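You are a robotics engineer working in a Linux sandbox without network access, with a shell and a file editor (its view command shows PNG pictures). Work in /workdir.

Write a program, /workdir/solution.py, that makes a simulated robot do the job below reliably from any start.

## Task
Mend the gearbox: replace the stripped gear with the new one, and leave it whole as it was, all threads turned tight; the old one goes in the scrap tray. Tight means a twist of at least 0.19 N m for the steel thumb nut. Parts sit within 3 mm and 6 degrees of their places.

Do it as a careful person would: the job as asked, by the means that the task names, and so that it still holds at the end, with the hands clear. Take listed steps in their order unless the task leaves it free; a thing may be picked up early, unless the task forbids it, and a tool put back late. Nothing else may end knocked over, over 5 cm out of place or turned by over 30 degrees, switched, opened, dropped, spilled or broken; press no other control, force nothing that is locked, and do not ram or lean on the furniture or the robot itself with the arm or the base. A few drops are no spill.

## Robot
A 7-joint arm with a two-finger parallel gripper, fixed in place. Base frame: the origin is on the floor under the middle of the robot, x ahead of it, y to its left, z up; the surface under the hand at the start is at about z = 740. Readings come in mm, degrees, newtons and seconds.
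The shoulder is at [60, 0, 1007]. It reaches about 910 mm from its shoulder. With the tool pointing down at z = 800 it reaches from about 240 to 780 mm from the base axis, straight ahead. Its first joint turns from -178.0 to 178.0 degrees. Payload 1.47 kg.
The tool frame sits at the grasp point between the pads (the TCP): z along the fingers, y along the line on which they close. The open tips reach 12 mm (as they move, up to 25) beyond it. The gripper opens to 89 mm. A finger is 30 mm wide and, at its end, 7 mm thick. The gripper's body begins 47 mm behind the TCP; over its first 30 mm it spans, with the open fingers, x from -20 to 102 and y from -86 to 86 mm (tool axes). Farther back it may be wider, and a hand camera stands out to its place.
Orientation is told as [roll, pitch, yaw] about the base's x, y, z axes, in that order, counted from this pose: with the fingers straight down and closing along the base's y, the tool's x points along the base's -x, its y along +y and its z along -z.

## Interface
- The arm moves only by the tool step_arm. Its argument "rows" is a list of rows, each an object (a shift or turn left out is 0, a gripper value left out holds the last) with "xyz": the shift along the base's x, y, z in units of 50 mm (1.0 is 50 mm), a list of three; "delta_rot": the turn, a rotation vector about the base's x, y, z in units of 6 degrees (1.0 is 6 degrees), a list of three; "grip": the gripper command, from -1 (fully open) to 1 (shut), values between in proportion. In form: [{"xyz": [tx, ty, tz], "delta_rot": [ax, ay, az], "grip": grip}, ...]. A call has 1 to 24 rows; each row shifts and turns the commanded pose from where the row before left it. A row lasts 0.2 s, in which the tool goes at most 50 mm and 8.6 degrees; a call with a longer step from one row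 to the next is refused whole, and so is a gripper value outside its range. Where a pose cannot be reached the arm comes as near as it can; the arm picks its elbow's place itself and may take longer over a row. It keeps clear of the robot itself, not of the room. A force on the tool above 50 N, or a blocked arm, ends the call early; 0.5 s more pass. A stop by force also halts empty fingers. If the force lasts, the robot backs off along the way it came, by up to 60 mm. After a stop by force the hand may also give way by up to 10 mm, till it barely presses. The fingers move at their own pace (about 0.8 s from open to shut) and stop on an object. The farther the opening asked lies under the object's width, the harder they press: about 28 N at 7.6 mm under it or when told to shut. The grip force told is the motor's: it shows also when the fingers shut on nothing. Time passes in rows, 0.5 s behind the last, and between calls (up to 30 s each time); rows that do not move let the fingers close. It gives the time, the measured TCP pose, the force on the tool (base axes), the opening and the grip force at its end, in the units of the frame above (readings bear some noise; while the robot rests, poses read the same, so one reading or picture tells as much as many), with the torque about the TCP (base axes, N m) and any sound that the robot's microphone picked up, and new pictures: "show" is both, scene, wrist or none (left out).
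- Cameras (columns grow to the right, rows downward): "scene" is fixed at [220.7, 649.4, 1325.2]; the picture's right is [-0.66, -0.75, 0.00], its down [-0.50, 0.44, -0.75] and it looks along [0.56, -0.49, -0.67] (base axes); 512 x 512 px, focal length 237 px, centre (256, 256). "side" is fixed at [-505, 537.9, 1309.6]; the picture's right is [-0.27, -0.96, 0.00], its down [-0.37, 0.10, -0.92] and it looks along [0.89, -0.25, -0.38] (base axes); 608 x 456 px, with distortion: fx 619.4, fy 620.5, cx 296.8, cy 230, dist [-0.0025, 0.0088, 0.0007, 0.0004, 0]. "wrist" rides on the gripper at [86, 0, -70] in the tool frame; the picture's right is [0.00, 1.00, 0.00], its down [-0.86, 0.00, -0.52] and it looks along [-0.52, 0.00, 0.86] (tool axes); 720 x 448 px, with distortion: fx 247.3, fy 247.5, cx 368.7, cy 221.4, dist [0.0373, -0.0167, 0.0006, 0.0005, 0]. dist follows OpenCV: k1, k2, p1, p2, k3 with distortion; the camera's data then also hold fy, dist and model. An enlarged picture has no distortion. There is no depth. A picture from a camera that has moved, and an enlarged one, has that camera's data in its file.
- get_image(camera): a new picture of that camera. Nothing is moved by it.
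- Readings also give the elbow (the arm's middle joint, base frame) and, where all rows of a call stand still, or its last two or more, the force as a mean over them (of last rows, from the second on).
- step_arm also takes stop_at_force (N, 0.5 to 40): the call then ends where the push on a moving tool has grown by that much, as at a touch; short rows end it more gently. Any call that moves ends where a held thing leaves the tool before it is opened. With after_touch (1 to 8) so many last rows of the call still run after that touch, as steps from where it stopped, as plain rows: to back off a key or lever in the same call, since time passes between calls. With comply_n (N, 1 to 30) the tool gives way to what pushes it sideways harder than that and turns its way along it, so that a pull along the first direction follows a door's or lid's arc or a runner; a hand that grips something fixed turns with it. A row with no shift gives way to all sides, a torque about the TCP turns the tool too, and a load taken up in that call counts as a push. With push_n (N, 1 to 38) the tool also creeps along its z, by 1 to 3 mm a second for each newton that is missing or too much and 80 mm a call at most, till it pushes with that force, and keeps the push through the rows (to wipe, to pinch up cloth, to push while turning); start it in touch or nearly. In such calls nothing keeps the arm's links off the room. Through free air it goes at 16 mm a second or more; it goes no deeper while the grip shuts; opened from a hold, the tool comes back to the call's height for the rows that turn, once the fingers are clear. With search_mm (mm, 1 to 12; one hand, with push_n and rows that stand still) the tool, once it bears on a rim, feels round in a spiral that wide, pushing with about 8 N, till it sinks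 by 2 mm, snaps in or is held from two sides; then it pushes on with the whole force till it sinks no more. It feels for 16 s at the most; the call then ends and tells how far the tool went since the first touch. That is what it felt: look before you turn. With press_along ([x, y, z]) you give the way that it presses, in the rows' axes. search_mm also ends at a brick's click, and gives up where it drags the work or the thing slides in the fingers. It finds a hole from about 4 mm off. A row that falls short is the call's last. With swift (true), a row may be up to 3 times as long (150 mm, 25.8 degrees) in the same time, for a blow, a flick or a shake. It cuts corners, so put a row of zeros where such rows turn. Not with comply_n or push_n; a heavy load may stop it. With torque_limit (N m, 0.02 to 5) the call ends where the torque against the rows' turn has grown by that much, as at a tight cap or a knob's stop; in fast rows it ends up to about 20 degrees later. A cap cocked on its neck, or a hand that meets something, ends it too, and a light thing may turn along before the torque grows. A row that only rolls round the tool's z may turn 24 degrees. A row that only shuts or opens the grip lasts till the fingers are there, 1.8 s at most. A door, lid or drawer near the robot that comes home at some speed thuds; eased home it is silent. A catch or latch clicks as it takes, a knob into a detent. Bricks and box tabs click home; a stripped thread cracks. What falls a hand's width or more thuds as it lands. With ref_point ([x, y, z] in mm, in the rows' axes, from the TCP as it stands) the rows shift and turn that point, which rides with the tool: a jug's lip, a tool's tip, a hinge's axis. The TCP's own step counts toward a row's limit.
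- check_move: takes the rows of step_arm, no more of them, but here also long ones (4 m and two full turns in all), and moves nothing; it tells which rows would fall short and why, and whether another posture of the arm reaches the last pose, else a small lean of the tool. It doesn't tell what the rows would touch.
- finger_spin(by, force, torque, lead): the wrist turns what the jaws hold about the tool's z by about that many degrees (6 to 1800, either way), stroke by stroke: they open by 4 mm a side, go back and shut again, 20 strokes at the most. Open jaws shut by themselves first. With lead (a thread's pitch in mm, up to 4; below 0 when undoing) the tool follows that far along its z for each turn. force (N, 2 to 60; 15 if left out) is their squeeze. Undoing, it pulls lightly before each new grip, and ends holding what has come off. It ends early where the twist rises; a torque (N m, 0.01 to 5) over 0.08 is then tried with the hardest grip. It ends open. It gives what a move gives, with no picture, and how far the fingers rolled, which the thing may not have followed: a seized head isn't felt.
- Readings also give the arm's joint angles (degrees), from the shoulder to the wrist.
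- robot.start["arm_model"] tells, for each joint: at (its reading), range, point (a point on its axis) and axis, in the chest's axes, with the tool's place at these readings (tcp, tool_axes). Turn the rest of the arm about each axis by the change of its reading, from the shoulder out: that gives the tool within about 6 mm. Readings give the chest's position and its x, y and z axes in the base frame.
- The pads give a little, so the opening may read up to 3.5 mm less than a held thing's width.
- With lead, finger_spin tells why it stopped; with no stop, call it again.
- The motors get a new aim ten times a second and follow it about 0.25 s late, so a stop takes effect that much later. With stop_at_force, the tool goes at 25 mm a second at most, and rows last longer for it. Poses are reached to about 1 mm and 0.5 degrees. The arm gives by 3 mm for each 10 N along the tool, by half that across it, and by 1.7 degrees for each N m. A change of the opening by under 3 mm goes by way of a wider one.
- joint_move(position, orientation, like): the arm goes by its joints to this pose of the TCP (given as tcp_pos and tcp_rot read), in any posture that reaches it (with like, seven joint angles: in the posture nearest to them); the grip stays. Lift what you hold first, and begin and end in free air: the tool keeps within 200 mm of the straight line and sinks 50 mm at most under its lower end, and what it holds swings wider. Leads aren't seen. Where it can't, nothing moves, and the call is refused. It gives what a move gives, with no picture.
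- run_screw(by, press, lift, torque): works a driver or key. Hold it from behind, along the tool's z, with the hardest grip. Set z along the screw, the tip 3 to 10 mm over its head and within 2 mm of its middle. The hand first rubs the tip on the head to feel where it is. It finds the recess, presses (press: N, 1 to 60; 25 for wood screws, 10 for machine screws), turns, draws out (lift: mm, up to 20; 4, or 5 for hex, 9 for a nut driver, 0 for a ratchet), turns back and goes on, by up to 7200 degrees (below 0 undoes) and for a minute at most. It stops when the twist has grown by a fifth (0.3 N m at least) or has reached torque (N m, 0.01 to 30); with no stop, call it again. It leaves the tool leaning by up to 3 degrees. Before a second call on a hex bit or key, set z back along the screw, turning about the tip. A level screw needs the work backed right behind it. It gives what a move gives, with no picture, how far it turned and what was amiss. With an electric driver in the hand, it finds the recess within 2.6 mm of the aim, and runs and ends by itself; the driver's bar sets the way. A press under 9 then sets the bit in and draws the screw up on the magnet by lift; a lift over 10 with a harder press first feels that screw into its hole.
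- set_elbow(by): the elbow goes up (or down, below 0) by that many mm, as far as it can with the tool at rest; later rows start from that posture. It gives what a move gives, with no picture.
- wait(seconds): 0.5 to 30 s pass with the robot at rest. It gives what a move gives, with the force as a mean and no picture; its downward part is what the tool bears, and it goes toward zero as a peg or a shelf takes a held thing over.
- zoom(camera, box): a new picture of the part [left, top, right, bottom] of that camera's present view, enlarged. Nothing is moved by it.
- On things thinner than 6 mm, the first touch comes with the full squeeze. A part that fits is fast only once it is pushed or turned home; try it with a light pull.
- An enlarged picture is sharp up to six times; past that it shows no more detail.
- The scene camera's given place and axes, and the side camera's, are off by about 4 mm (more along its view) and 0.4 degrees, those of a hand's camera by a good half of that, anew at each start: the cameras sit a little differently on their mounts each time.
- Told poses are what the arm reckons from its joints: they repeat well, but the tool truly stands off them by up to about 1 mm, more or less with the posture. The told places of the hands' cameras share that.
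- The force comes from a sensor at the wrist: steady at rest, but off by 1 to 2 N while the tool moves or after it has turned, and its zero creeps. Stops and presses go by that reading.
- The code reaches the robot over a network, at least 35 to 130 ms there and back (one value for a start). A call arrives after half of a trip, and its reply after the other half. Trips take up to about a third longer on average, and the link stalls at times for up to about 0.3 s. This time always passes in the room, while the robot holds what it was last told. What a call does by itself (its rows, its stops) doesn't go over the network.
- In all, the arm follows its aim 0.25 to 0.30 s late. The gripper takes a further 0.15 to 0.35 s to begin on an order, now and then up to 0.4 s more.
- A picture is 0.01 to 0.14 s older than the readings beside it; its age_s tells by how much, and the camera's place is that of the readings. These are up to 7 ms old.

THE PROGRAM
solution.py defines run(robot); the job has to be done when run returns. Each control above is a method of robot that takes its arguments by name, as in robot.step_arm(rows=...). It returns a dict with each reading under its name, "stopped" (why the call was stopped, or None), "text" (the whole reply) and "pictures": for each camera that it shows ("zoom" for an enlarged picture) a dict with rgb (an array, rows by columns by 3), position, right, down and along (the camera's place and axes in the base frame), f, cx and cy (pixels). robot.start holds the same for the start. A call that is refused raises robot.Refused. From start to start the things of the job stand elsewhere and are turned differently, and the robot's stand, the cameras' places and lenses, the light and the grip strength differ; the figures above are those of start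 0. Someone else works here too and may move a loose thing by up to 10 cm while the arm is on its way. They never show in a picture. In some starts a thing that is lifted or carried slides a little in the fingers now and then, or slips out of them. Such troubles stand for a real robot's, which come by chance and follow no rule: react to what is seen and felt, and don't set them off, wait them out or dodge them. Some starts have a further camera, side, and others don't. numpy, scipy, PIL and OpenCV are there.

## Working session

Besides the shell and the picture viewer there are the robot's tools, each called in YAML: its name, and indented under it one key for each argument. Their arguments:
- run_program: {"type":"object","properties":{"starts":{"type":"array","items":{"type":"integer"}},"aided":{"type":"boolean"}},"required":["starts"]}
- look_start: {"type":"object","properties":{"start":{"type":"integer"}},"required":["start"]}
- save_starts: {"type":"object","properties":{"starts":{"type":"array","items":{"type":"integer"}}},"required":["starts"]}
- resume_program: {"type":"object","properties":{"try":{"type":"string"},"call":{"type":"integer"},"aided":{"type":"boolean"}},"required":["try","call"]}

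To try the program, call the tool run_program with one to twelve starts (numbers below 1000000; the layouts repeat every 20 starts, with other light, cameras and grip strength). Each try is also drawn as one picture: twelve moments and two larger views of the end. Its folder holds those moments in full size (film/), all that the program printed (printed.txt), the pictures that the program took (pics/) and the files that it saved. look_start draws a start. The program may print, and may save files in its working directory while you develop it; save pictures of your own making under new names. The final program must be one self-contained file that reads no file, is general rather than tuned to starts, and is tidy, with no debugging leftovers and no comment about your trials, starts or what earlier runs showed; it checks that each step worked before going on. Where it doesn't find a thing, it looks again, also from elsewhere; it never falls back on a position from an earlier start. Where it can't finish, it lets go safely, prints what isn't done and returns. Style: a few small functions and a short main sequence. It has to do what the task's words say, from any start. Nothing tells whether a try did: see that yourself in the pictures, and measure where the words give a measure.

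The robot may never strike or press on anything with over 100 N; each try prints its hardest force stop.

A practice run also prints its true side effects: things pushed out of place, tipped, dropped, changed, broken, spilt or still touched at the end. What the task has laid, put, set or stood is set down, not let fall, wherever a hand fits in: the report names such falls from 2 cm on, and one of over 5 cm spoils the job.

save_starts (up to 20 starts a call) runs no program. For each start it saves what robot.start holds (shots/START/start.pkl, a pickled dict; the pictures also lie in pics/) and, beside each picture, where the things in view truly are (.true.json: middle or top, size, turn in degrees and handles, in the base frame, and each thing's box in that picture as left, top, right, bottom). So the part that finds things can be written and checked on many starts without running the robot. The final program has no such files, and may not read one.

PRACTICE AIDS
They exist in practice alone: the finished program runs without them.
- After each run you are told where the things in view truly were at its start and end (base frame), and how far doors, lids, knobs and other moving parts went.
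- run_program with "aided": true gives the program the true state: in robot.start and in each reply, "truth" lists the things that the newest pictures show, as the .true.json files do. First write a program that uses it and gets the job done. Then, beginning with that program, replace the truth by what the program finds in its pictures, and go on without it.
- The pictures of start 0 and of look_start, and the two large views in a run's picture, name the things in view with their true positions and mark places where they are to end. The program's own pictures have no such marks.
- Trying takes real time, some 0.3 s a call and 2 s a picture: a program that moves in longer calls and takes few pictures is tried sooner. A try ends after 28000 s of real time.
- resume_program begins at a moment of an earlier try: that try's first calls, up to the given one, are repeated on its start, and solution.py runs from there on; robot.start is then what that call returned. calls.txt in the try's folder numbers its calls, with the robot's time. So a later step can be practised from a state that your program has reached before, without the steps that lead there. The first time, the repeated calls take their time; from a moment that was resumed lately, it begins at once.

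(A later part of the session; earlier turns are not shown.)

run_program:
  starts: [151,152,153,154,155,156,157,158,159,160]

```text
start 151: the program ran to its end; ended at 575 s after 299 calls; force stops 0; side effects: none; picture: runs/046_start151/film.png
truly, at the start (base frame, mm): gearbox housing middle [460.0, 298.0, 784.0], turned -43.0 degrees; brass pinion middle [424.0, 323.0, 796.0], turned -43.0 degrees; large gear middle [480.0, 271.0, 796.0], turned -43.0 degrees; new gear middle [618.0, 293.0, 759.0], turned 55.0 degrees; gear cover middle [456.0, 293.0, 815.0], turned -43.0 degrees; steel thumb nut middle [406.0, 340.0, 817.0], turned -43.0 degrees; steel thumb nut middle [507.0, 246.0, 817.0], turned -43.0 degrees; stripped gear middle [449.0, 302.0, 796.0], turned -43.0 degrees; scrap top [356.0, 457.0, 755.0], turned -43.0 degrees; brown work mat middle [468.0, 276.0, 745.0], turned -43.0 degrees; scrap tray middle [356.0, 457.0, 765.0], turned -43.0 degrees
truly, at the end (base frame, mm): gearbox housing middle [459.0, 295.0, 784.0], turned -43.0 degrees; brass pinion middle [423.0, 321.0, 796.0], turned -43.0 degrees; large gear middle [479.0, 268.0, 796.0], turned -43.0 degrees; new gear middle [447.0, 298.0, 796.0], turned 11.0 degrees; gear cover middle [455.0, 291.0, 815.0], turned -44.0 degrees; steel thumb nut middle [405.0, 338.0, 817.0], turned 125.0 degrees; steel thumb nut middle [505.0, 244.0, 817.0], turned -68.0 degrees; stripped gear middle [358.0, 459.0, 763.0], turned -22.0 degrees; scrap top [357.0, 457.0, 755.0], turned -43.0 degrees; brown work mat middle [469.0, 276.0, 745.0], turned -43.0 degrees; scrap tray middle [357.0, 457.0, 765.0], turned -43.0 degrees; gearbox leaflet middle [638.0, 574.0, 873.0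], turned -60.0 degrees
Thumb nut 1 is tightened to 0.29 N m.
Thumb nut 2 is tightened to 0.28 N m.
The gearbox is mended.

start 152: the program ran to its end; ended at 531 s after 261 calls; force stops 0; side effects: none; picture: runs/046_start152/film.png
truly, at the start (base frame, mm): gearbox housing middle [502.0, 312.0, 784.0], turned -11.0 degrees; brass pinion middle [458.0, 315.0, 796.0], turned -11.0 degrees; large gear middle [533.0, 299.0, 796.0], turned -11.0 degrees; new gear middle [656.0, 110.0, 759.0], turned 130.0 degrees; gear cover middle [501.0, 306.0, 815.0], turned -11.0 degrees; steel thumb nut middle [433.0, 320.0, 817.0], turned -11.0 degrees; steel thumb nut middle [569.0, 292.0, 817.0], turned -11.0 degrees; stripped gear middle [490.0, 309.0, 796.0], turned -11.0 degrees; scrap top [408.0, 458.0, 755.0], turned -43.0 degrees; brown work mat middle [520.0, 277.0, 745.0], turned -43.0 degrees; scrap tray middle [408.0, 458.0, 765.0], turned -43.0 degrees
truly, at the end (base frame, mm): gearbox housing middle [501.0, 310.0, 784.0], turned -12.0 degrees; brass pinion middle [457.0, 313.0, 796.0], turned -12.0 degrees; large gear middle [532.0, 298.0, 796.0], turned -12.0 degrees; new gear middle [489.0, 307.0, 796.0], turned 61.0 degrees; gear cover middle [500.0, 305.0, 815.0], turned -12.0 degrees; steel thumb nut middle [433.0, 319.0, 817.0], turned 137.0 degrees; steel thumb nut middle [568.0, 291.0, 817.0], turned -86.0 degrees; stripped gear middle [407.0, 459.0, 763.0], turned 6.0 degrees; scrap top [408.0, 458.0, 755.0], turned -43.0 degrees; brown work mat middle [520.0, 278.0, 745.0], turned -43.0 degrees; scrap tray middle [408.0, 458.0, 765.0], turned -43.0 degrees; gearbox leaflet middle [800.0, 515.0, 873.0], turned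 -60.0 degrees
Thumb nut 1 is tightened to 0.29 N m.
Thumb nut 2 is tightened to 0.30 N m.
The gearbox is mended.

start 153: the program ran to its end; ended at 587 s after 274 calls; force stops 0; side effects: none; picture: runs/046_start153/film.png
truly, at the start (base frame, mm): gearbox housing middle [451.0, 347.0, 784.0], turned -64.0 degrees; brass pinion middle [427.0, 384.0, 796.0], turned -64.0 degrees; large gear middle [460.0, 315.0, 796.0], turned -64.0 degrees; new gear middle [600.0, 278.0, 759.0], turned -124.0 degrees; gear cover middle [446.0, 344.0, 815.0], turned -64.0 degrees; steel thumb nut middle [416.0, 407.0, 817.0], turned -64.0 degrees; steel thumb nut middle [476.0, 282.0, 817.0], turned -64.0 degrees; stripped gear middle [442.0, 355.0, 796.0], turned -64.0 degrees; scrap top [544.0, 476.0, 752.0], turned 17.0 degrees; brown work mat middle [475.0, 336.0, 745.0], turned -45.0 degrees
truly, at the end (base frame, mm): gearbox housing middle [450.0, 345.0, 784.0], turned -65.0 degrees; brass pinion middle [426.0, 382.0, 796.0], turned -65.0 degrees; large gear middle [459.0, 313.0, 796.0], turned -65.0 degrees; new gear middle [439.0, 353.0, 796.0], turned -10.0 degrees; gear cover middle [444.0, 342.0, 815.0], turned -65.0 degrees; steel thumb nut middle [415.0, 405.0, 817.0], turned 103.0 degrees; steel thumb nut middle [474.0, 280.0, 817.0], turned -115.0 degrees; stripped gear middle [546.0, 476.0, 760.0], turned 175.0 degrees; scrap top [545.0, 477.0, 752.0], turned 18.0 degrees; brown work mat middle [475.0, 336.0, 745.0], turned -45.0 degrees; scrap tray middle [546.0, 478.0, 762.0], turned 18.0 degrees; gearbox leaflet middle [693.0, 618.0, 873.0], turned -54.0 degrees
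fit the cover: the grip has missed
Thumb nut 1 is tightened to 0.33 N m.
Thumb nut 2 is tightened to 0.34 N m.
The gearbox is mended.

start 154: the program ran to its end; ended at 559 s after 286 calls; force stops 0; side effects: none; picture: runs/046_start154/film.png
truly, at the start (base frame, mm): gearbox housing middle [465.0, 309.0, 784.0], turned -31.0 degrees; brass pinion middle [424.0, 327.0, 796.0], turned -31.0 degrees; large gear middle [490.0, 287.0, 796.0], turned -31.0 degrees; new gear middle [633.0, 183.0, 759.0], turned -143.0 degrees; gear cover middle [462.0, 304.0, 815.0], turned -31.0 degrees; steel thumb nut middle [403.0, 340.0, 817.0], turned -31.0 degrees; steel thumb nut middle [521.0, 268.0, 817.0], turned -31.0 degrees; stripped gear middle [452.0, 311.0, 796.0], turned -31.0 degrees; scrap top [422.0, 498.0, 755.0], turned -51.0 degrees; brown work mat middle [509.0, 304.0, 745.0], turned -51.0 degrees; scrap tray middle [422.0, 498.0, 765.0], turned -51.0 degrees
truly, at the end (base frame, mm): gearbox housing middle [465.0, 309.0, 784.0], turned -32.0 degrees; brass pinion middle [424.0, 327.0, 796.0], turned -32.0 degrees; large gear middle [490.0, 287.0, 796.0], turned -32.0 degrees; new gear middle [452.0, 310.0, 796.0], turned 148.0 degrees; gear cover middle [461.0, 304.0, 815.0], turned -32.0 degrees; steel thumb nut middle [403.0, 340.0, 817.0], turned 130.0 degrees; steel thumb nut middle [520.0, 268.0, 817.0], turned -96.0 degrees; stripped gear middle [421.0, 499.0, 763.0], turned -16.0 degrees; scrap top [423.0, 498.0, 755.0], turned -51.0 degrees; brown work mat middle [509.0, 304.0, 745.0], turned -51.0 degrees; scrap tray middle [423.0, 498.0, 765.0], turned -51.0 degrees; gearbox leaflet middle [716.0, 527.0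, 873.0], turned -45.0 degrees
Thumb nut 1 is tightened to 0.31 N m.
Thumb nut 2 is tightened to 0.33 N m.
The gearbox is mended.

start 155: the program ran to its end; ended at 547 s after 277 calls; force stops 0; side effects: none; picture: runs/046_start155/film.png
truly, at the start (base frame, mm): gearbox housing middle [461.0, 283.0, 784.0], turned -41.0 degrees; brass pinion middle [424.0, 307.0, 796.0], turned -41.0 degrees; large gear middle [482.0, 257.0, 796.0], turned -41.0 degrees; new gear middle [569.0, 184.0, 759.0], turned -145.0 degrees; gear cover middle [458.0, 278.0, 815.0], turned -41.0 degrees; steel thumb nut middle [406.0, 324.0, 817.0], turned -41.0 degrees; steel thumb nut middle [510.0, 233.0, 817.0], turned -41.0 degrees; stripped gear middle [450.0, 287.0, 796.0], turned -41.0 degrees; scrap top [330.0, 400.0, 755.0], turned -147.0 degrees; scrap tray middle [330.0, 400.0, 765.0], turned -147.0 degrees; brown work mat middle [452.0, 299.0, 745.0], turned -36.0 degrees; red t-shirt middle [276.0, 766.0, 779.0], its own corners (two of the hem, then the upper outer ends) [[337.0, 742.0, 745.0], [268.0, 745.0, 745.0], [209.0, 851.0, 745.0], [288.0, 812.0, 745.0]], the middle of its top edge [278.0, 791.0, 823.0], 17% lying open
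truly, at the end (base frame, mm): gearbox housing middle [461.0, 283.0, 784.0], turned -42.0 degrees; brass pinion middle [424.0, 308.0, 796.0], turned -38.0 degrees; large gear middle [481.0, 256.0, 796.0], turned -39.0 degrees; new gear middle [448.0, 285.0, 796.0], turned 133.0 degrees; gear cover middle [456.0, 279.0, 815.0], turned -42.0 degrees; steel thumb nut middle [405.0, 324.0, 817.0], turned 137.0 degrees; steel thumb nut middle [508.0, 232.0, 817.0], turned -66.0 degrees; stripped gear middle [330.0, 403.0, 763.0], turned -21.0 degrees; scrap top [330.0, 401.0, 755.0], turned -147.0 degrees; brown work mat middle [452.0, 299.0, 745.0], turned -36.0 degrees; scrap tray middle [330.0, 401.0, 765.0], turned -147.0 degrees; gearbox leaflet middle [681.0, 559.0, 873.0], turned -57.0 degrees
Thumb nut 1 is tightened to 0.32 N m.
Thumb nut 2 is tightened to 0.31 N m.
The gearbox is mended.

start 156: the program ran to its end; ended at 635 s after 301 calls; force stops 0; side effects: none; picture: runs/046_start156/film.png
truly, at the start (base frame, mm): gearbox housing middle [462.0, 248.0, 784.0], turned -40.0 degrees; brass pinion middle [425.0, 271.0, 796.0], turned -40.0 degrees; large gear middle [484.0, 222.0, 796.0], turned -40.0 degrees; new gear middle [462.0, 407.0, 759.0], turned -159.0 degrees; gear cover middle [458.0, 243.0, 815.0], turned -40.0 degrees; steel thumb nut middle [405.0, 287.0, 817.0], turned -40.0 degrees; steel thumb nut middle [511.0, 199.0, 817.0], turned -40.0 degrees; stripped gear middle [450.0, 251.0, 796.0], turned -40.0 degrees; scrap top [347.0, 449.0, 755.0], turned -44.0 degrees; brown work mat middle [455.0, 266.0, 745.0], turned -44.0 degrees; scrap tray middle [347.0, 449.0, 765.0], turned -44.0 degrees
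truly, at the end (base frame, mm): gearbox housing middle [461.0, 247.0, 784.0], turned -39.0 degrees; brass pinion middle [423.0, 270.0, 796.0], turned -39.0 degrees; large gear middle [482.0, 222.0, 796.0], turned -39.0 degrees; new gear middle [448.0, 249.0, 796.0], turned 87.0 degrees; gear cover middle [457.0, 243.0, 815.0], turned -39.0 degrees; steel thumb nut middle [403.0, 286.0, 817.0], turned 126.0 degrees; steel thumb nut middle [510.0, 199.0, 817.0], turned -73.0 degrees; stripped gear middle [347.0, 451.0, 763.0], turned -12.0 degrees; scrap top [347.0, 450.0, 755.0], turned -44.0 degrees; brown work mat middle [455.0, 267.0, 745.0], turned -44.0 degrees; scrap tray middle [347.0, 450.0, 765.0], turned -44.0 degrees; gearbox leaflet middle [793.0, 436.0, 873.0], turned -65.0 degrees
fit the cover: the cover does not go on
start the first nut: the thumb nut did not come up
Thumb nut 1 is tightened to 0.31 N m.
Thumb nut 2 is tightened to 0.29 N m.
The gearbox is mended.

start 157: the program ran to its end; ended at 540 s after 276 calls; force stops 0; side effects: none; picture: runs/046_start157/film.png
truly, at the start (base frame, mm): gearbox housing middle [355.0, 327.0, 784.0], turned -82.0 degrees; brass pinion middle [343.0, 370.0, 796.0], turned -82.0 degrees; large gear middle [353.0, 294.0, 796.0], turned -82.0 degrees; new gear middle [476.0, 250.0, 759.0], turned 29.0 degrees; gear cover middle [349.0, 327.0, 815.0], turned -82.0 degrees; steel thumb nut middle [340.0, 395.0, 817.0], turned -82.0 degrees; steel thumb nut middle [358.0, 258.0, 817.0], turned -82.0 degrees; stripped gear middle [348.0, 338.0, 796.0], turned -82.0 degrees; scrap top [245.0, 479.0, 755.0], turned -37.0 degrees; brown work mat middle [377.0, 313.0, 745.0],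 turned -37.0 degrees; gearbox leaflet middle [612.0, 541.0, 873.0], turned -52.0 degrees
truly, at the end (base frame, mm): gearbox housing middle [354.0, 328.0, 784.0], turned -82.0 degrees; brass pinion middle [342.0, 370.0, 796.0], turned -83.0 degrees; large gear middle [352.0, 294.0, 796.0], turned -83.0 degrees; new gear middle [346.0, 338.0, 796.0], turned 134.0 degrees; gear cover middle [348.0, 327.0, 815.0], turned -83.0 degrees; steel thumb nut middle [339.0, 395.0, 817.0], turned 111.0 degrees; steel thumb nut middle [357.0, 258.0, 817.0], turned -94.0 degrees; stripped gear middle [246.0, 481.0, 763.0], turned -61.0 degrees; scrap top [245.0, 480.0, 755.0], turned -37.0 degrees; brown work mat middle [377.0, 313.0, 745.0], turned -37.0 degrees; scrap tray middle [245.0, 480.0, 765.0], turned -37.0 degrees; gearbox leaflet middle [612.0, 541.0, 873.0], turned -52.0 degrees
Thumb nut 1 is tightened to 0.31 N m.
Thumb nut 2 is tightened to 0.32 N m.
The gearbox is mended.

start 158: the program ran to its end; ended at 571 s after 278 calls; force stops 0; side effects: none; picture: runs/046_start158/film.png
truly, at the start (base frame, mm): gearbox housing middle [444.0, 272.0, 784.0], turned -51.0 degrees; brass pinion middle [411.0, 302.0, 796.0], turned -51.0 degrees; large gear middle [460.0, 243.0, 796.0], turned -51.0 degrees; new gear middle [624.0, 226.0, 759.0], turned 19.0 degrees; gear cover middle [439.0, 268.0, 815.0], turned -51.0 degrees; steel thumb nut middle [395.0, 322.0, 817.0], turned -51.0 degrees; steel thumb nut middle [483.0, 215.0, 817.0], turned -51.0 degrees; stripped gear middle [433.0, 278.0, 796.0], turned -51.0 degrees; scrap top [279.0, 422.0, 755.0], turned -35.0 degrees; brown work mat middle [417.0, 260.0, 745.0],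 turned -35.0 degrees; gearbox leaflet middle [574.0, 535.0, 873.0], turned -44.0 degrees; scrap tray middle [279.0, 422.0, 765.0], turned -35.0 degrees
truly, at the end (base frame, mm): gearbox housing middle [443.0, 272.0, 784.0], turned -51.0 degrees; brass pinion middle [411.0, 302.0, 796.0], turned -51.0 degrees; large gear middle [459.0, 242.0, 796.0], turned -51.0 degrees; new gear middle [431.0, 277.0, 796.0], turned -51.0 degrees; gear cover middle [439.0, 268.0, 815.0], turned -52.0 degrees; steel thumb nut middle [395.0, 322.0, 817.0], turned 141.0 degrees; steel thumb nut middle [481.0, 214.0, 817.0], turned -76.0 degrees; stripped gear middle [280.0, 424.0, 763.0], turned -29.0 degrees; scrap top [280.0, 422.0, 755.0], turned -35.0 degrees; brown work mat middle [417.0, 261.0, 745.0], turned -35.0 degrees; scrap tray middle [280.0, 422.0, 765.0], turned -35.0 degrees; gearbox leaflet middle [574.0, 535.0, 873.0], turned -44.0 degrees
Thumb nut 1 is tightened to 0.31 N m.
Thumb nut 2 is tightened to 0.30 N m.
The gearbox is mended.

start 159: the program ran to its end; ended at 600 s after 285 calls; force stops 0; side effects: none; picture: runs/046_start159/film.png
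truly, at the start (base frame, mm): gearbox housing middle [475.0, 315.0, 784.0], turned -40.0 degrees; brass pinion middle [437.0, 338.0, 796.0], turned -40.0 degrees; large gear middle [496.0, 289.0, 796.0], turned -40.0 degrees; new gear middle [632.0, 197.0, 759.0], turned -46.0 degrees; gear cover middle [471.0, 310.0, 815.0], turned -40.0 degrees; steel thumb nut middle [418.0, 354.0, 817.0], turned -40.0 degrees; steel thumb nut middle [524.0, 266.0, 817.0], turned -40.0 degrees; stripped gear middle [463.0, 318.0, 796.0], turned -40.0 degrees; scrap top [326.0, 435.0, 755.0], turned -41.0 degrees; brown work mat middle [445.0, 260.0, 745.0], turned -41.0 degrees; scrap tray middle [326.0, 435.0, 765.0], turned -41.0 degrees; gearbox leaflet middle [682.0, 453.0, 873.0], turned -32.0 degrees
truly, at the end (base frame, mm): gearbox housing middle [473.0, 313.0, 784.0], turned -39.0 degrees; brass pinion middle [436.0, 336.0, 796.0], turned -40.0 degrees; large gear middle [495.0, 287.0, 796.0], turned -39.0 degrees; new gear middle [461.0, 316.0, 796.0], turned -111.0 degrees; gear cover middle [469.0, 309.0, 815.0], turned -40.0 degrees; steel thumb nut middle [416.0, 352.0, 817.0], turned 140.0 degrees; steel thumb nut middle [523.0, 264.0, 817.0], turned -64.0 degrees; stripped gear middle [326.0, 437.0, 763.0], turned -20.0 degrees; scrap top [326.0, 436.0, 755.0], turned -41.0 degrees; scrap tray middle [326.0, 436.0, 765.0], turned -41.0 degrees; brown work mat middle [445.0, 260.0, 745.0], turned -41.0 degrees; gearbox leaflet middle [682.0, 453.0, 873.0], turned -32.0 degrees
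fit the cover: the cover does not go on
Thumb nut 1 is tightened to 0.30 N m.
Thumb nut 2 is tightened to 0.29 N m.
The gearbox is mended.

start 160: the program ran to its end; ended at 556 s after 279 calls; force stops 0; side effects: none; picture: runs/046_start160/film.png
truly, at the start (base frame, mm): gearbox housing middle [564.0, 287.0, 784.0], turned -35.0 degrees; brass pinion middle [525.0, 308.0, 796.0], turned -35.0 degrees; large gear middle [588.0, 263.0, 796.0], turned -35.0 degrees; new gear middle [734.0, 144.0, 759.0], turned 57.0 degrees; gear cover middle [561.0, 282.0, 815.0], turned -35.0 degrees; steel thumb nut middle [504.0, 322.0, 817.0], turned -35.0 degrees; steel thumb nut middle [617.0, 242.0, 817.0], turned -35.0 degrees; stripped gear middle [552.0, 290.0, 796.0], turned -35.0 degrees; scrap top [426.0, 409.0, 755.0], turned 98.0 degrees; brown work mat middle [527.0, 286.0, 745.0], turned -45.0 degrees
truly, at the end (base frame, mm): gearbox housing middle [564.0, 288.0, 784.0], turned -36.0 degrees; brass pinion middle [525.0, 309.0, 796.0], turned -36.0 degrees; large gear middle [588.0, 264.0, 796.0], turned -36.0 degrees; new gear middle [552.0, 290.0, 796.0], turned -17.0 degrees; gear cover middle [561.0, 283.0, 815.0], turned -36.0 degrees; steel thumb nut middle [505.0, 323.0, 817.0], turned 115.0 degrees; steel thumb nut middle [617.0, 243.0, 817.0], turned -85.0 degrees; stripped gear middle [425.0, 409.0, 763.0], turned -17.0 degrees; scrap top [426.0, 409.0, 755.0], turned 98.0 degrees; brown work mat middle [527.0, 287.0, 745.0], turned -45.0 degrees; scrap tray middle [426.0, 409.0, 765.0], turned 98.0 degrees; gearbox leaflet middle [807.0, 469.0, 873.0], turned -34.0 degrees
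Thumb nut 1 is tightened to 0.29 N m.
Thumb nut 2 is tightened to 0.33 N m.
The gearbox is mended.
```

View /workdir/runs/046_start156/film.png

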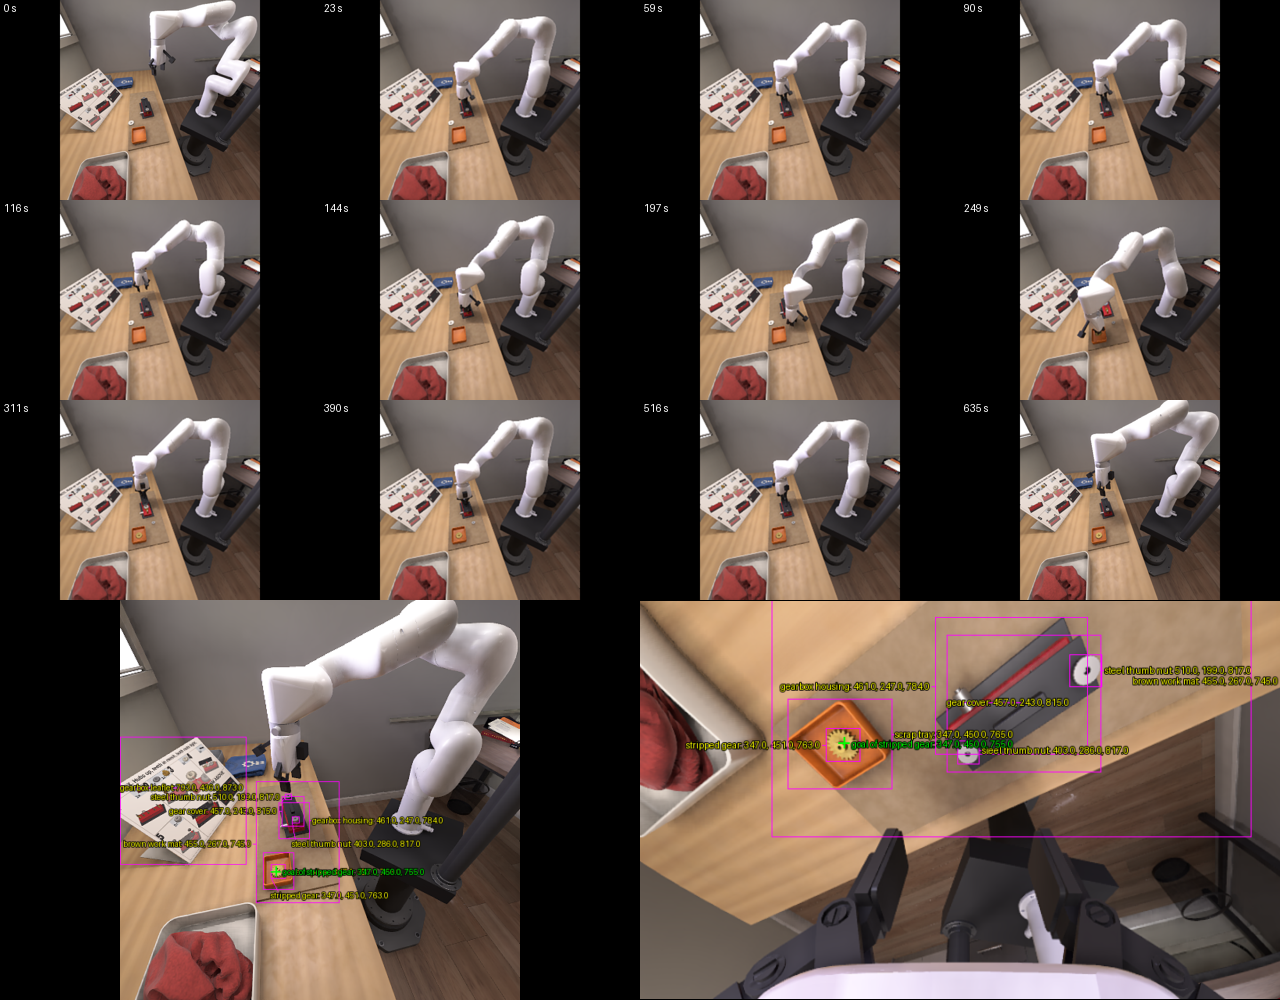

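```bash
cd /workdir && ls runs/046_start159 runs/046_start159/pics | head -30; cat runs/046_start159/printed.txt | cut -c1-300; grep -n "search_mm" runs/046_start15[69]/calls.txt | cut -c1-400
```

```text
runs/046_start159:
calls.txt
film
film.png
pics
printed.txt
solution.py

runs/046_start159/pics:
000_scene.json
000_scene.png
000_side.json
000_side.png
000_wrist.json
000_wrist.png
001_wrist.json
001_wrist.png
004_wrist.json
004_wrist.png
007_wrist.json
007_wrist.png
009_wrist.json
009_wrist.png
011_wrist.json
011_wrist.png
014_zoom.json
014_zoom.png
016_zoom.json
016_zoom.png
018_zoom.json
fit the cover: the cover does not go on
Thumb nut 1 is tightened to 0.30 N m.
Thumb nut 2 is tightened to 0.29 N m.
The gearbox is mended.
```

```bash
cd /workdir && grep -l "cover does not go on" runs/0[3-4]*/printed.txt; ls -d runs/0[3-4]* | wc -l; head -3 runs/046_start159/calls.txt; awk 'NR>=125 && NR<=200' runs/046_start159/calls.txt | cut -c1-170
```

```text
runs/033_start110/printed.txt
runs/046_start156/printed.txt
runs/046_start159/printed.txt
105
1 0.1 s get_image
2 1.9 s joint_move
3 3.5 s step_arm
125 263.7 s step_arm
126 263.8 s zoom
127 265.8 s step_arm
128 269.2 s step_arm
129 271.2 s step_arm
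130 272.6 s step_arm
131 274.6 s step_arm
132 278.1 s step_arm
133 279.4 s step_arm
134 279.5 s zoom
135 281.9 s step_arm
136 285.9 s step_arm
137 287.5 s step_arm
138 288.8 s step_arm
139 290.4 s step_arm
140 290.5 s zoom
141 293.0 s step_arm
142 293.1 s zoom
143 294.0 s zoom
144 296.9 s step_arm
145 297.0 s zoom
146 299.3 s step_arm
147 302.9 s step_arm
148 304.9 s step_arm
149 306.1 s step_arm
150 308.1 s step_arm
151 310.5 s step_arm
152 310.6 s zoom
153 313.1 s step_arm
154 315.6 s step_arm
155 321.8 s step_arm
156 339.0 s step_arm
157 341.0 s step_arm
158 343.8 s step_arm
159 343.9 s zoom
160 346.5 s step_arm
161 348.4 s step_arm
162 349.6 s step_arm
163 350.8 s step_arm
164 352.0 s step_arm
165 352.1 s zoom
166 355.4 s step_arm
167 355.4 s zoom
168 356.6 s zoom
169 359.5 s step_arm
170 359.6 s zoom
171 361.6 s step_arm
172 365.2 s step_arm
173 367.2 s step_arm
174 368.6 s step_arm
175 370.6 s step_arm
176 373.1 s step_arm
177 373.2 s zoom
178 375.8 s step_arm
179 379.0 s step_arm
180 380.2 s step_arm
181 381.5 s step_arm
182 383.0 s step_arm
183 383.1 s zoom
184 384.6 s step_arm
185 384.7 s zoom
186 386.6 s step_arm
187 386.7 s zoom
188 388.7 s step_arm
189 392.4 s step_arm
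190 394.4 s step_arm
191 395.6 s step_arm
192 397.7 s step_arm
193 402.7 s step_arm
194 402.8 s zoom
195 404.6 s step_arm
196 406.3 s step_arm
197 411.7 s step_arm
198 415.0 s step_arm
199 417.0 s step_arm
200 418.2 s step_arm
```

```bash
cd /workdir && python - <<'E'
from PIL import Image
import glob,json
d='runs/046_start159/pics/'
fs=[d+f'{n}_zoom.png' for n in (142,145,152,159,167,177)]
ims=[Image.open(f).convert('RGB') for f in fs]
print([i.size for i in ims])
W=max(i.size[0] for i in ims);H=max(i.size[1] for i in ims)
o=Image.new('RGB',(2*W,3*H))
for k,i in enumerate(ims): o.paste(i,((k%2)*W,(k//2)*H))
o.save('/tmp/m159.png')
print(open(d+'152_zoom.json').read())
E
awk '{if (NR>1 && $2-p>12) print; p=$2}' runs/046_start156/calls.txt; ls *.py *.sh
```

```text
156 345.1 s step_arm
base.py
brief.sh
build.sh
dev.py
e30.py
e31.py
e32.py
ed.py
ld.py
mont.py
solution.py
t1.py
t10.py
t11.py
t12.py
t13.py
t14.py
t15.py
t16.py
t17.py
t18.py
t19.py
t2.py
t20.py
t21.py
t22.py
t23.py
t24.py
t25.py
t26.py
t27.py
t28.py
t29.py
t3.py
t30.py
t31.py
t32.py
t4.py
t40.py
t4b.py
t5.py
t6.py
t7.py
t8.py
t9.py
tools_truth.py
vis.py
x1.py
xdrop.py
xres.pyTraceback (most recent call last):
  File "<stdin>", line 5, in <module>
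    fp = builtins.open(filename, "rb")
FileNotFoundError: [Errno 2] No such file or directory: 'runs/046_start159/pics/145_zoom.png'
```

View /tmp/m159.png

```text
The path /tmp/m159.png does not exist. Please provide a valid path.
```

```bash
cd /workdir && ls runs/046_start159/pics/*.png | xargs -n1 basename | tr '\n' ' '; echo; ls runs/046_start156/pics/*.png | xargs -n1 basename | tr '\n' ' '; echo; cat src/z_dev.py; cat build.sh; cat xres.py | head -60; awk 'NR>=140 && NR<=166' runs/046_start156/calls.txt | tr '\n' ';'
```

```text
000_scene.png 000_side.png 000_wrist.png 001_wrist.png 004_wrist.png 007_wrist.png 009_wrist.png 011_wrist.png 014_zoom.png 016_zoom.png 018_zoom.png 021_zoom.png 026_zoom.png 029_zoom.png 032_zoom.png 064_zoom.png 072_zoom.png 074_zoom.png 105_zoom.png 112_zoom.png 114_zoom.png 123_zoom.png 130_zoom.png 132_zoom.png 134_zoom.png 142_zoom.png 146_zoom.png 152_zoom.png 154_zoom.png 157_zoom.png 166_zoom.png 172_zoom.png 175_zoom.png 176_zoom.png 178_zoom.png 186_zoom.png 194_zoom.png 200_zoom.png 202_zoom.png 203_zoom.png 206_zoom.png 213_zoom.png 220_zoom.png 222_zoom.png 224_zoom.png 232_zoom.png 240_zoom.png 273_zoom.png 275_zoom.png 277_zoom.png 285_zoom.png 293_zoom.png 327_zoom.png 
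000_scene.png 000_side.png 000_wrist.png 001_wrist.png 004_wrist.png 007_wrist.png 009_wrist.png 011_wrist.png 014_zoom.png 016_zoom.png 018_zoom.png 021_zoom.png 026_zoom.png 029_zoom.png 032_zoom.png 064_zoom.png 072_zoom.png 074_zoom.png 105_zoom.png 112_zoom.png 114_zoom.png 123_zoom.png 130_zoom.png 132_zoom.png 134_zoom.png 142_zoom.png 146_zoom.png 152_zoom.png 154_zoom.png 157_zoom.png 166_zoom.png 172_zoom.png 175_zoom.png 176_zoom.png 178_zoom.png 186_zoom.png 195_zoom.png 201_zoom.png 203_zoom.png 204_zoom.png 207_zoom.png 214_zoom.png 221_zoom.png 223_zoom.png 225_zoom.png 232_zoom.png 235_zoom.png 237_zoom.png 244_zoom.png 253_zoom.png 288_zoom.png 290_zoom.png 292_zoom.png 299_zoom.png 308_zoom.png 344_zoom.png 


# ---- development harness
import pickle as _pk, io as _io, base64 as _b64, zlib as _zl
np.set_printoptions(precision=2, suppress=True, linewidth=200)
_K = {}
_STATE = None
def log(*a):
    with open('log.txt', 'a') as f: print('   ', *[round(float(x), 2) if isinstance(x, (float, np.floating)) else x for x in a], file=f)
def _plain(x):
    if type(x).__name__ in ('Pose', 'Bench'): return {'_cls': type(x).__name__, **_plain(dict(x.__dict__))}
    if isinstance(x, dict): return {k: _plain(v) for k, v in x.items()}
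    if isinstance(x, list): return [_plain(v) for v in x]
    return x
def keep(k, v): _K.setdefault(k, []).append(_plain(v))
class _Spy:
    def __init__(s, r): s._r = r; s.start = r.start; s.Refused = r.Refused; s.n = 0
    def __getattr__(s, name):
        if name.startswith('__'): raise AttributeError(name)
        def call(**k):
            rep = getattr(s._r, name)(**k); s.n += 1
            with open('log.txt', 'a') as f:
                if 'tcp_pos' in rep:
                    extra = [l for l in rep['text'].split('\n') if not l.startswith(('t:', 'tcp_', 'ft_', 'mom', 'grip', 'finger_f', 'joint', 'elbow', 'chest', 'mean f'))]
                    extra = ['TOUCH' if 'force on the tool changed by as much as was asked' in e else e[:260] for e in extra]
                    print(s.n, 't%.0f' % rep['t'], *rep['tcp_pos'], '|', *rep['tcp_rot'], 'F', *rep['ft_force'], 'Mz', rep['moment'][2], 'w', rep['gripper_width'], round(rep['finger_force']), 'q7', round(rep['joint angles'][6]), *[f'{a[:6]}={b}' for a, b in k.items() if a not in ('rows', 'position', 'like', 'orientation')], *extra, file=f)
            return rep
        return call
_NAMES = 'Pose Bench Part Job Hand GEAR NUT COVER TRAY'.split()
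class _P(_pk.Pickler):
    def persistent_id(s, o):
        if type(o) is _Spy: return 'robot'
        for n in _NAMES:
            if o is globals()[n]: return n
_attempt = attempt
def attempt(job, name, step):
    n = job.hand.robot.n; log('=====', name, 'after call', n)
    job.hand.lens = dict(job.hand.lens, rgb=job.hand.lens['rgb'] * 0)
    b = _io.BytesIO(); _P(b).dump((job, name, n)); open(f'state_{n}.txt', 'w').write(_b64.b64encode(_zl.compress(b.getvalue())).decode())
    if name == _STOP: raise _Stop
    return _attempt(job, name, step)
class _Stop(Exception): pass
_STOP = None
def _patch(job, robot): pass
_run = run
def run(robot):
    global Job, STEPS
    spy = _Spy(robot)
    try:
        if _STATE:
            u = _pk.Unpickler(_io.BytesIO(_zl.decompress(_b64.b64decode(_STATE)))); u.persistent_load = lambda n: spy if n == 'robot' else globals()[n]
            job, name, spy.n = u.load()
            _patch(job, robot)
            STEPS = STEPS[[s[0] for s in STEPS].index(name):]
            Job.__init__ = lambda self, robot: self.__dict__.update(job.__dict__)
        _run(spy)
    except _Stop: pass
    finally: _pk.dump(_K, open('data.pkl', 'wb'))
#!/bin/bash
# build.sh [dev [statefile|- [stop-step]]]
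cd /workdir; python3 - "$@" <<'P'
import glob,sys,re
fs=sorted(glob.glob('src/[a-y]_*.py'))
s='\n\n\n'.join(open(f).read().strip() for f in fs)+'\n'
if 'dev' in sys.argv:
    s+=open('src/z_dev.py').read()
    if len(sys.argv)>2 and sys.argv[2]!='-': s+='_STATE = %r\n'%open(sys.argv[2]).read()
    if len(sys.argv)>3: s+='_STOP = %r\n'%sys.argv[3]
else:
    s=re.sub(r"(?m)^ *(if .*: )?(log|keep)\(.*\n","",s); s=re.sub(r"; (log|keep)\(.*","",s)
open('solution.py','w').write(s); compile(s,'solution.py','exec')
P
date

_attempt3 = attempt
def attempt(job, name, step):
    global _LOST
    if _LOST:
        hand = job.hand; hand.now = hand.robot.start; hand.aim = hand.pose
        p = eval('job.' + _LOST); _LOST = None
        p.pose, p.lost, job.held = upright([*hand.pose.p[:2], job.bench.z], hand.pose.yaw), True, None
    return _attempt3(job, name, step)
_attempt4 = attempt
def attempt(job, name, step):
    if not hasattr(job, 'inside'): job.inside = Pose().spun(180 * ((job.box.inv() @ job.gear_seat.p)[0] > 0))
    return _attempt4(job, name, step)
140 290.4 s zoom;141 293.1 s step_arm;142 293.1 s zoom;143 294.1 s zoom;144 296.4 s step_arm;145 296.4 s zoom;146 298.5 s step_arm;147 302.0 s step_arm;148 304.0 s step_arm;149 305.3 s step_arm;150 307.3 s step_arm;151 311.3 s step_arm;152 311.4 s zoom;153 313.9 s step_arm;154 316.0 s step_arm;155 327.8 s step_arm;156 345.1 s step_arm;157 348.3 s step_arm;158 351.3 s step_arm;159 351.4 s zoom;160 353.8 s step_arm;161 355.6 s step_arm;162 356.8 s step_arm;163 358.0 s step_arm;164 359.3 s step_arm;165 359.3 s zoom;166 363.6 s step_arm;
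```

```bash
cd /workdir && python - <<'E'
from PIL import Image
import glob,json
rows=[('159',(175,186,194,213)),('156',(175,186,195,214))]
ims=[Image.open(f'runs/046_start{s}/pics/{ns[k]}_zoom.png').convert('RGB') for k in range(4) for s,ns in rows]
print([i.size for i in ims])
W=max(i.size[0] for i in ims);H=max(i.size[1] for i in ims)
o=Image.new('RGB',(2*W,4*H))
for k,i in enumerate(ims): o.paste(i,((k%2)*W,(k//2)*H))
o.save('/tmp/m159.png')
print(open('runs/046_start159/pics/186_zoom.json').read())
E
grep -n -A40 "===== fit the cover" runs/045_start150/log.txt | cut -c1-200 | head -45
```

```text
[(720, 450), (720, 450), (720, 450), (720, 450), (720, 450), (720, 450), (720, 450), (720, 450)]
{"position": [588.9, 207.5, 935.5], "right": [-0.6464, -0.7629, -0.0144], "down": [-0.6583, 0.548, 0.5161], "along": [-0.3858, 0.3431, -0.8564], "f": 351.4, "cx": 364.5, "cy": 240.2, "age_s": 0.04}
157:    ===== fit the cover after call 141
158-142 t301 427.0 245.4 871.4 | 0.1 -0.2 -125.3 F 0.1 -0.1 0.0 Mz 0.0 w 60.5 0 q7 -20
159-    phases [9.64 9.55] 0.81 [-0.1   0.16  0.  ] 0.09
160-    sees new gear [441.05 285.29 786.99] [ 0.11 -0.27 -0.21] tilt 0.13 score 0.97 
161-145 t304 601.0 131.3 871.6 | 0.2 -0.1 -155.6 F -0.1 -0.2 -0.1 Mz -0.01 w 60.5 0 q7 -7
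162-    sees cover [600.64 132.   750.6 ] [-0.13 -0.03  0.4 ] tilt 0.33 score 0.91 
163-147 t306 600.8 131.5 871.7 | 0.2 -0.1 -155.5 F 0.0 -0.1 0.0 Mz -0.01 w 25.1 0 q7 -7
164-148 t310 600.1 131.9 803.1 | 0.2 -0.1 -155.5 F 0.0 0.5 0.0 Mz 0.0 w 25.1 0 q7 -6 stop_a=10
165-149 t312 600.7 131.9 781.5 | 0.2 -0.1 -155.5 F 0.1 -0.2 0.1 Mz 0.0 w 25.1 0 q7 -5 stop_a=5
166-150 t313 600.7 131.9 781.4 | 0.2 -0.1 -155.5 F 0.1 -0.1 0.0 Mz -0.01 w 14.0 28 q7 -5
167-151 t315 600.1 131.6 801.4 | 0.2 -0.1 -155.5 F -0.1 -0.1 -0.5 Mz -0.01 w 14.0 28 q7 -6 stop_a=10
168-152 t320 507.8 238.1 865.5 | 0.0 -0.2 145.0 F 0.1 0.0 -0.5 Mz 0.0 w 14.0 28 q7 66
169-    grasp cover [ 0.46  0.28 -0.1 ] slant 0.04 score 0.91
170-      -> [  0.39   0.06 -31.2 ] 0.01
171-154 t322 450.1 279.0 851.5 | 0.0 -0.2 145.0 F -0.1 -0.3 -0.1 Mz 0.0 w 14.0 28 q7 73
172-155 t326 451.1 279.0 836.2 | 0.1 -0.1 144.9 F 0.0 -0.2 -0.2 Mz 0.0 w 14.0 28 q7 74 stop_a=4 TOUCH
173-    lower [ 0.31  0.18 -0.2 ]
174-156 t327 451.0 278.1 836.4 | 0.1 -0.1 144.9 F 0.3 -0.1 -0.2 Mz 0.0 w 24.0 0 q7 74
175-157 t328 451.2 278.9 856.4 | 0.1 -0.1 144.9 F -0.1 0.0 -0.3 Mz 0.0 w 24.0 0 q7 73
176-158 t329 450.4 278.5 870.9 | 0.1 -0.1 144.9 F 0.2 0.0 -0.3 Mz 0.0 w 59.9 0 q7 73
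177-    sees cover [450.07 279.35 802.7 ] [-0.6  0.2 -2.3] tilt 1.28 score 0.71 
178-    ===== start the first nut after call 159
179-160 t330 449.4 278.6 870.6 | 0.1 -0.1 144.9 F 0.3 0.0 -0.3 Mz 0.0 w 59.9 0 q7 73
180-    stud [-0.2  -0.11  0.  ] 0.99
181-162 t332 572.7 202.7 871.5 | 0.3 -0.2 131.0 F 0.0 0.0 0.0 Mz -0.01 w 59.9 0 q7 73
182-    off [-0.7 -1.5  0.3] [-0.05  0.36 -0.3 ]
183-    sees thumb nut [573.41 204.51 750.01] [ 0.    0.31 -0.19] tilt 0.56 score 0.83 
184-164 t334 572.4 203.0 871.5 | 0.3 -0.2 131.1 F 0.1 -0.1 -0.2 Mz 0.0 w 34.8 0 q7 73
185-    off [-1.  -1.2  0.3] [-0.05  0.36 -0.2 ]
186-165 t338 573.1 204.0 799.5 | 0.3 -0.2 131.1 F 0.0 0.2 0.1 Mz 0.0 w 34.8 0 q7 74 stop_a=10
187-166 t340 573.3 204.1 777.5 | 0.3 -0.2 131.1 F -0.1 0.0 -0.3 Mz 0.0 w 34.8 0 q7 74 stop_a=5
188-167 t341 573.2 204.0 777.5 | 0.3 -0.2 131.1 F -0.1 -0.2 0.0 Mz 0.0 w 24.8 28 q7 74
189-168 t343 572.8 203.8 797.7 | 0.3 -0.2 131.1 F -0.1 -0.2 -0.3 Mz -0.01 w 24.8 28 q7 74 stop_a=10
190-169 t348 505.8 238.9 861.8 | 0.3 -0.1 -8.6 F -0.1 -0.3 -0.2 Mz 0.01 w 24.8 28 q7 -136
191-    grasp thumb nut [0.28 1.44 0.27] slant 0.24 score 0.92
192-      -> [  0.82   0.77 -27.31] 0.2
193-171 t350 505.3 237.7 847.1 | 0.3 0.0 -8.6 F -0.1 -0.4 -0.4 Mz 0.0 w 24.8 27 q7 -136
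194-172 t351 505.6 237.8 841.9 | 0.2 -0.1 -8.6 F 0.1 -0.1 0.2 Mz 0.01 w 24.0 28 q7 -136 stop_a=4 TOUCH
195-    lower [ 0.13 -0.47 -0.6 ]
196-173 t357 507.1 237.9 841.2 | 0.8 -0.4 168.8 F -1.9 -4.0 3.8 Mz 0.02 w 24.0 28 q7 40
197-    off [-0.5 -1.8  1. ] [-0.46  0.3  -0.06]
```

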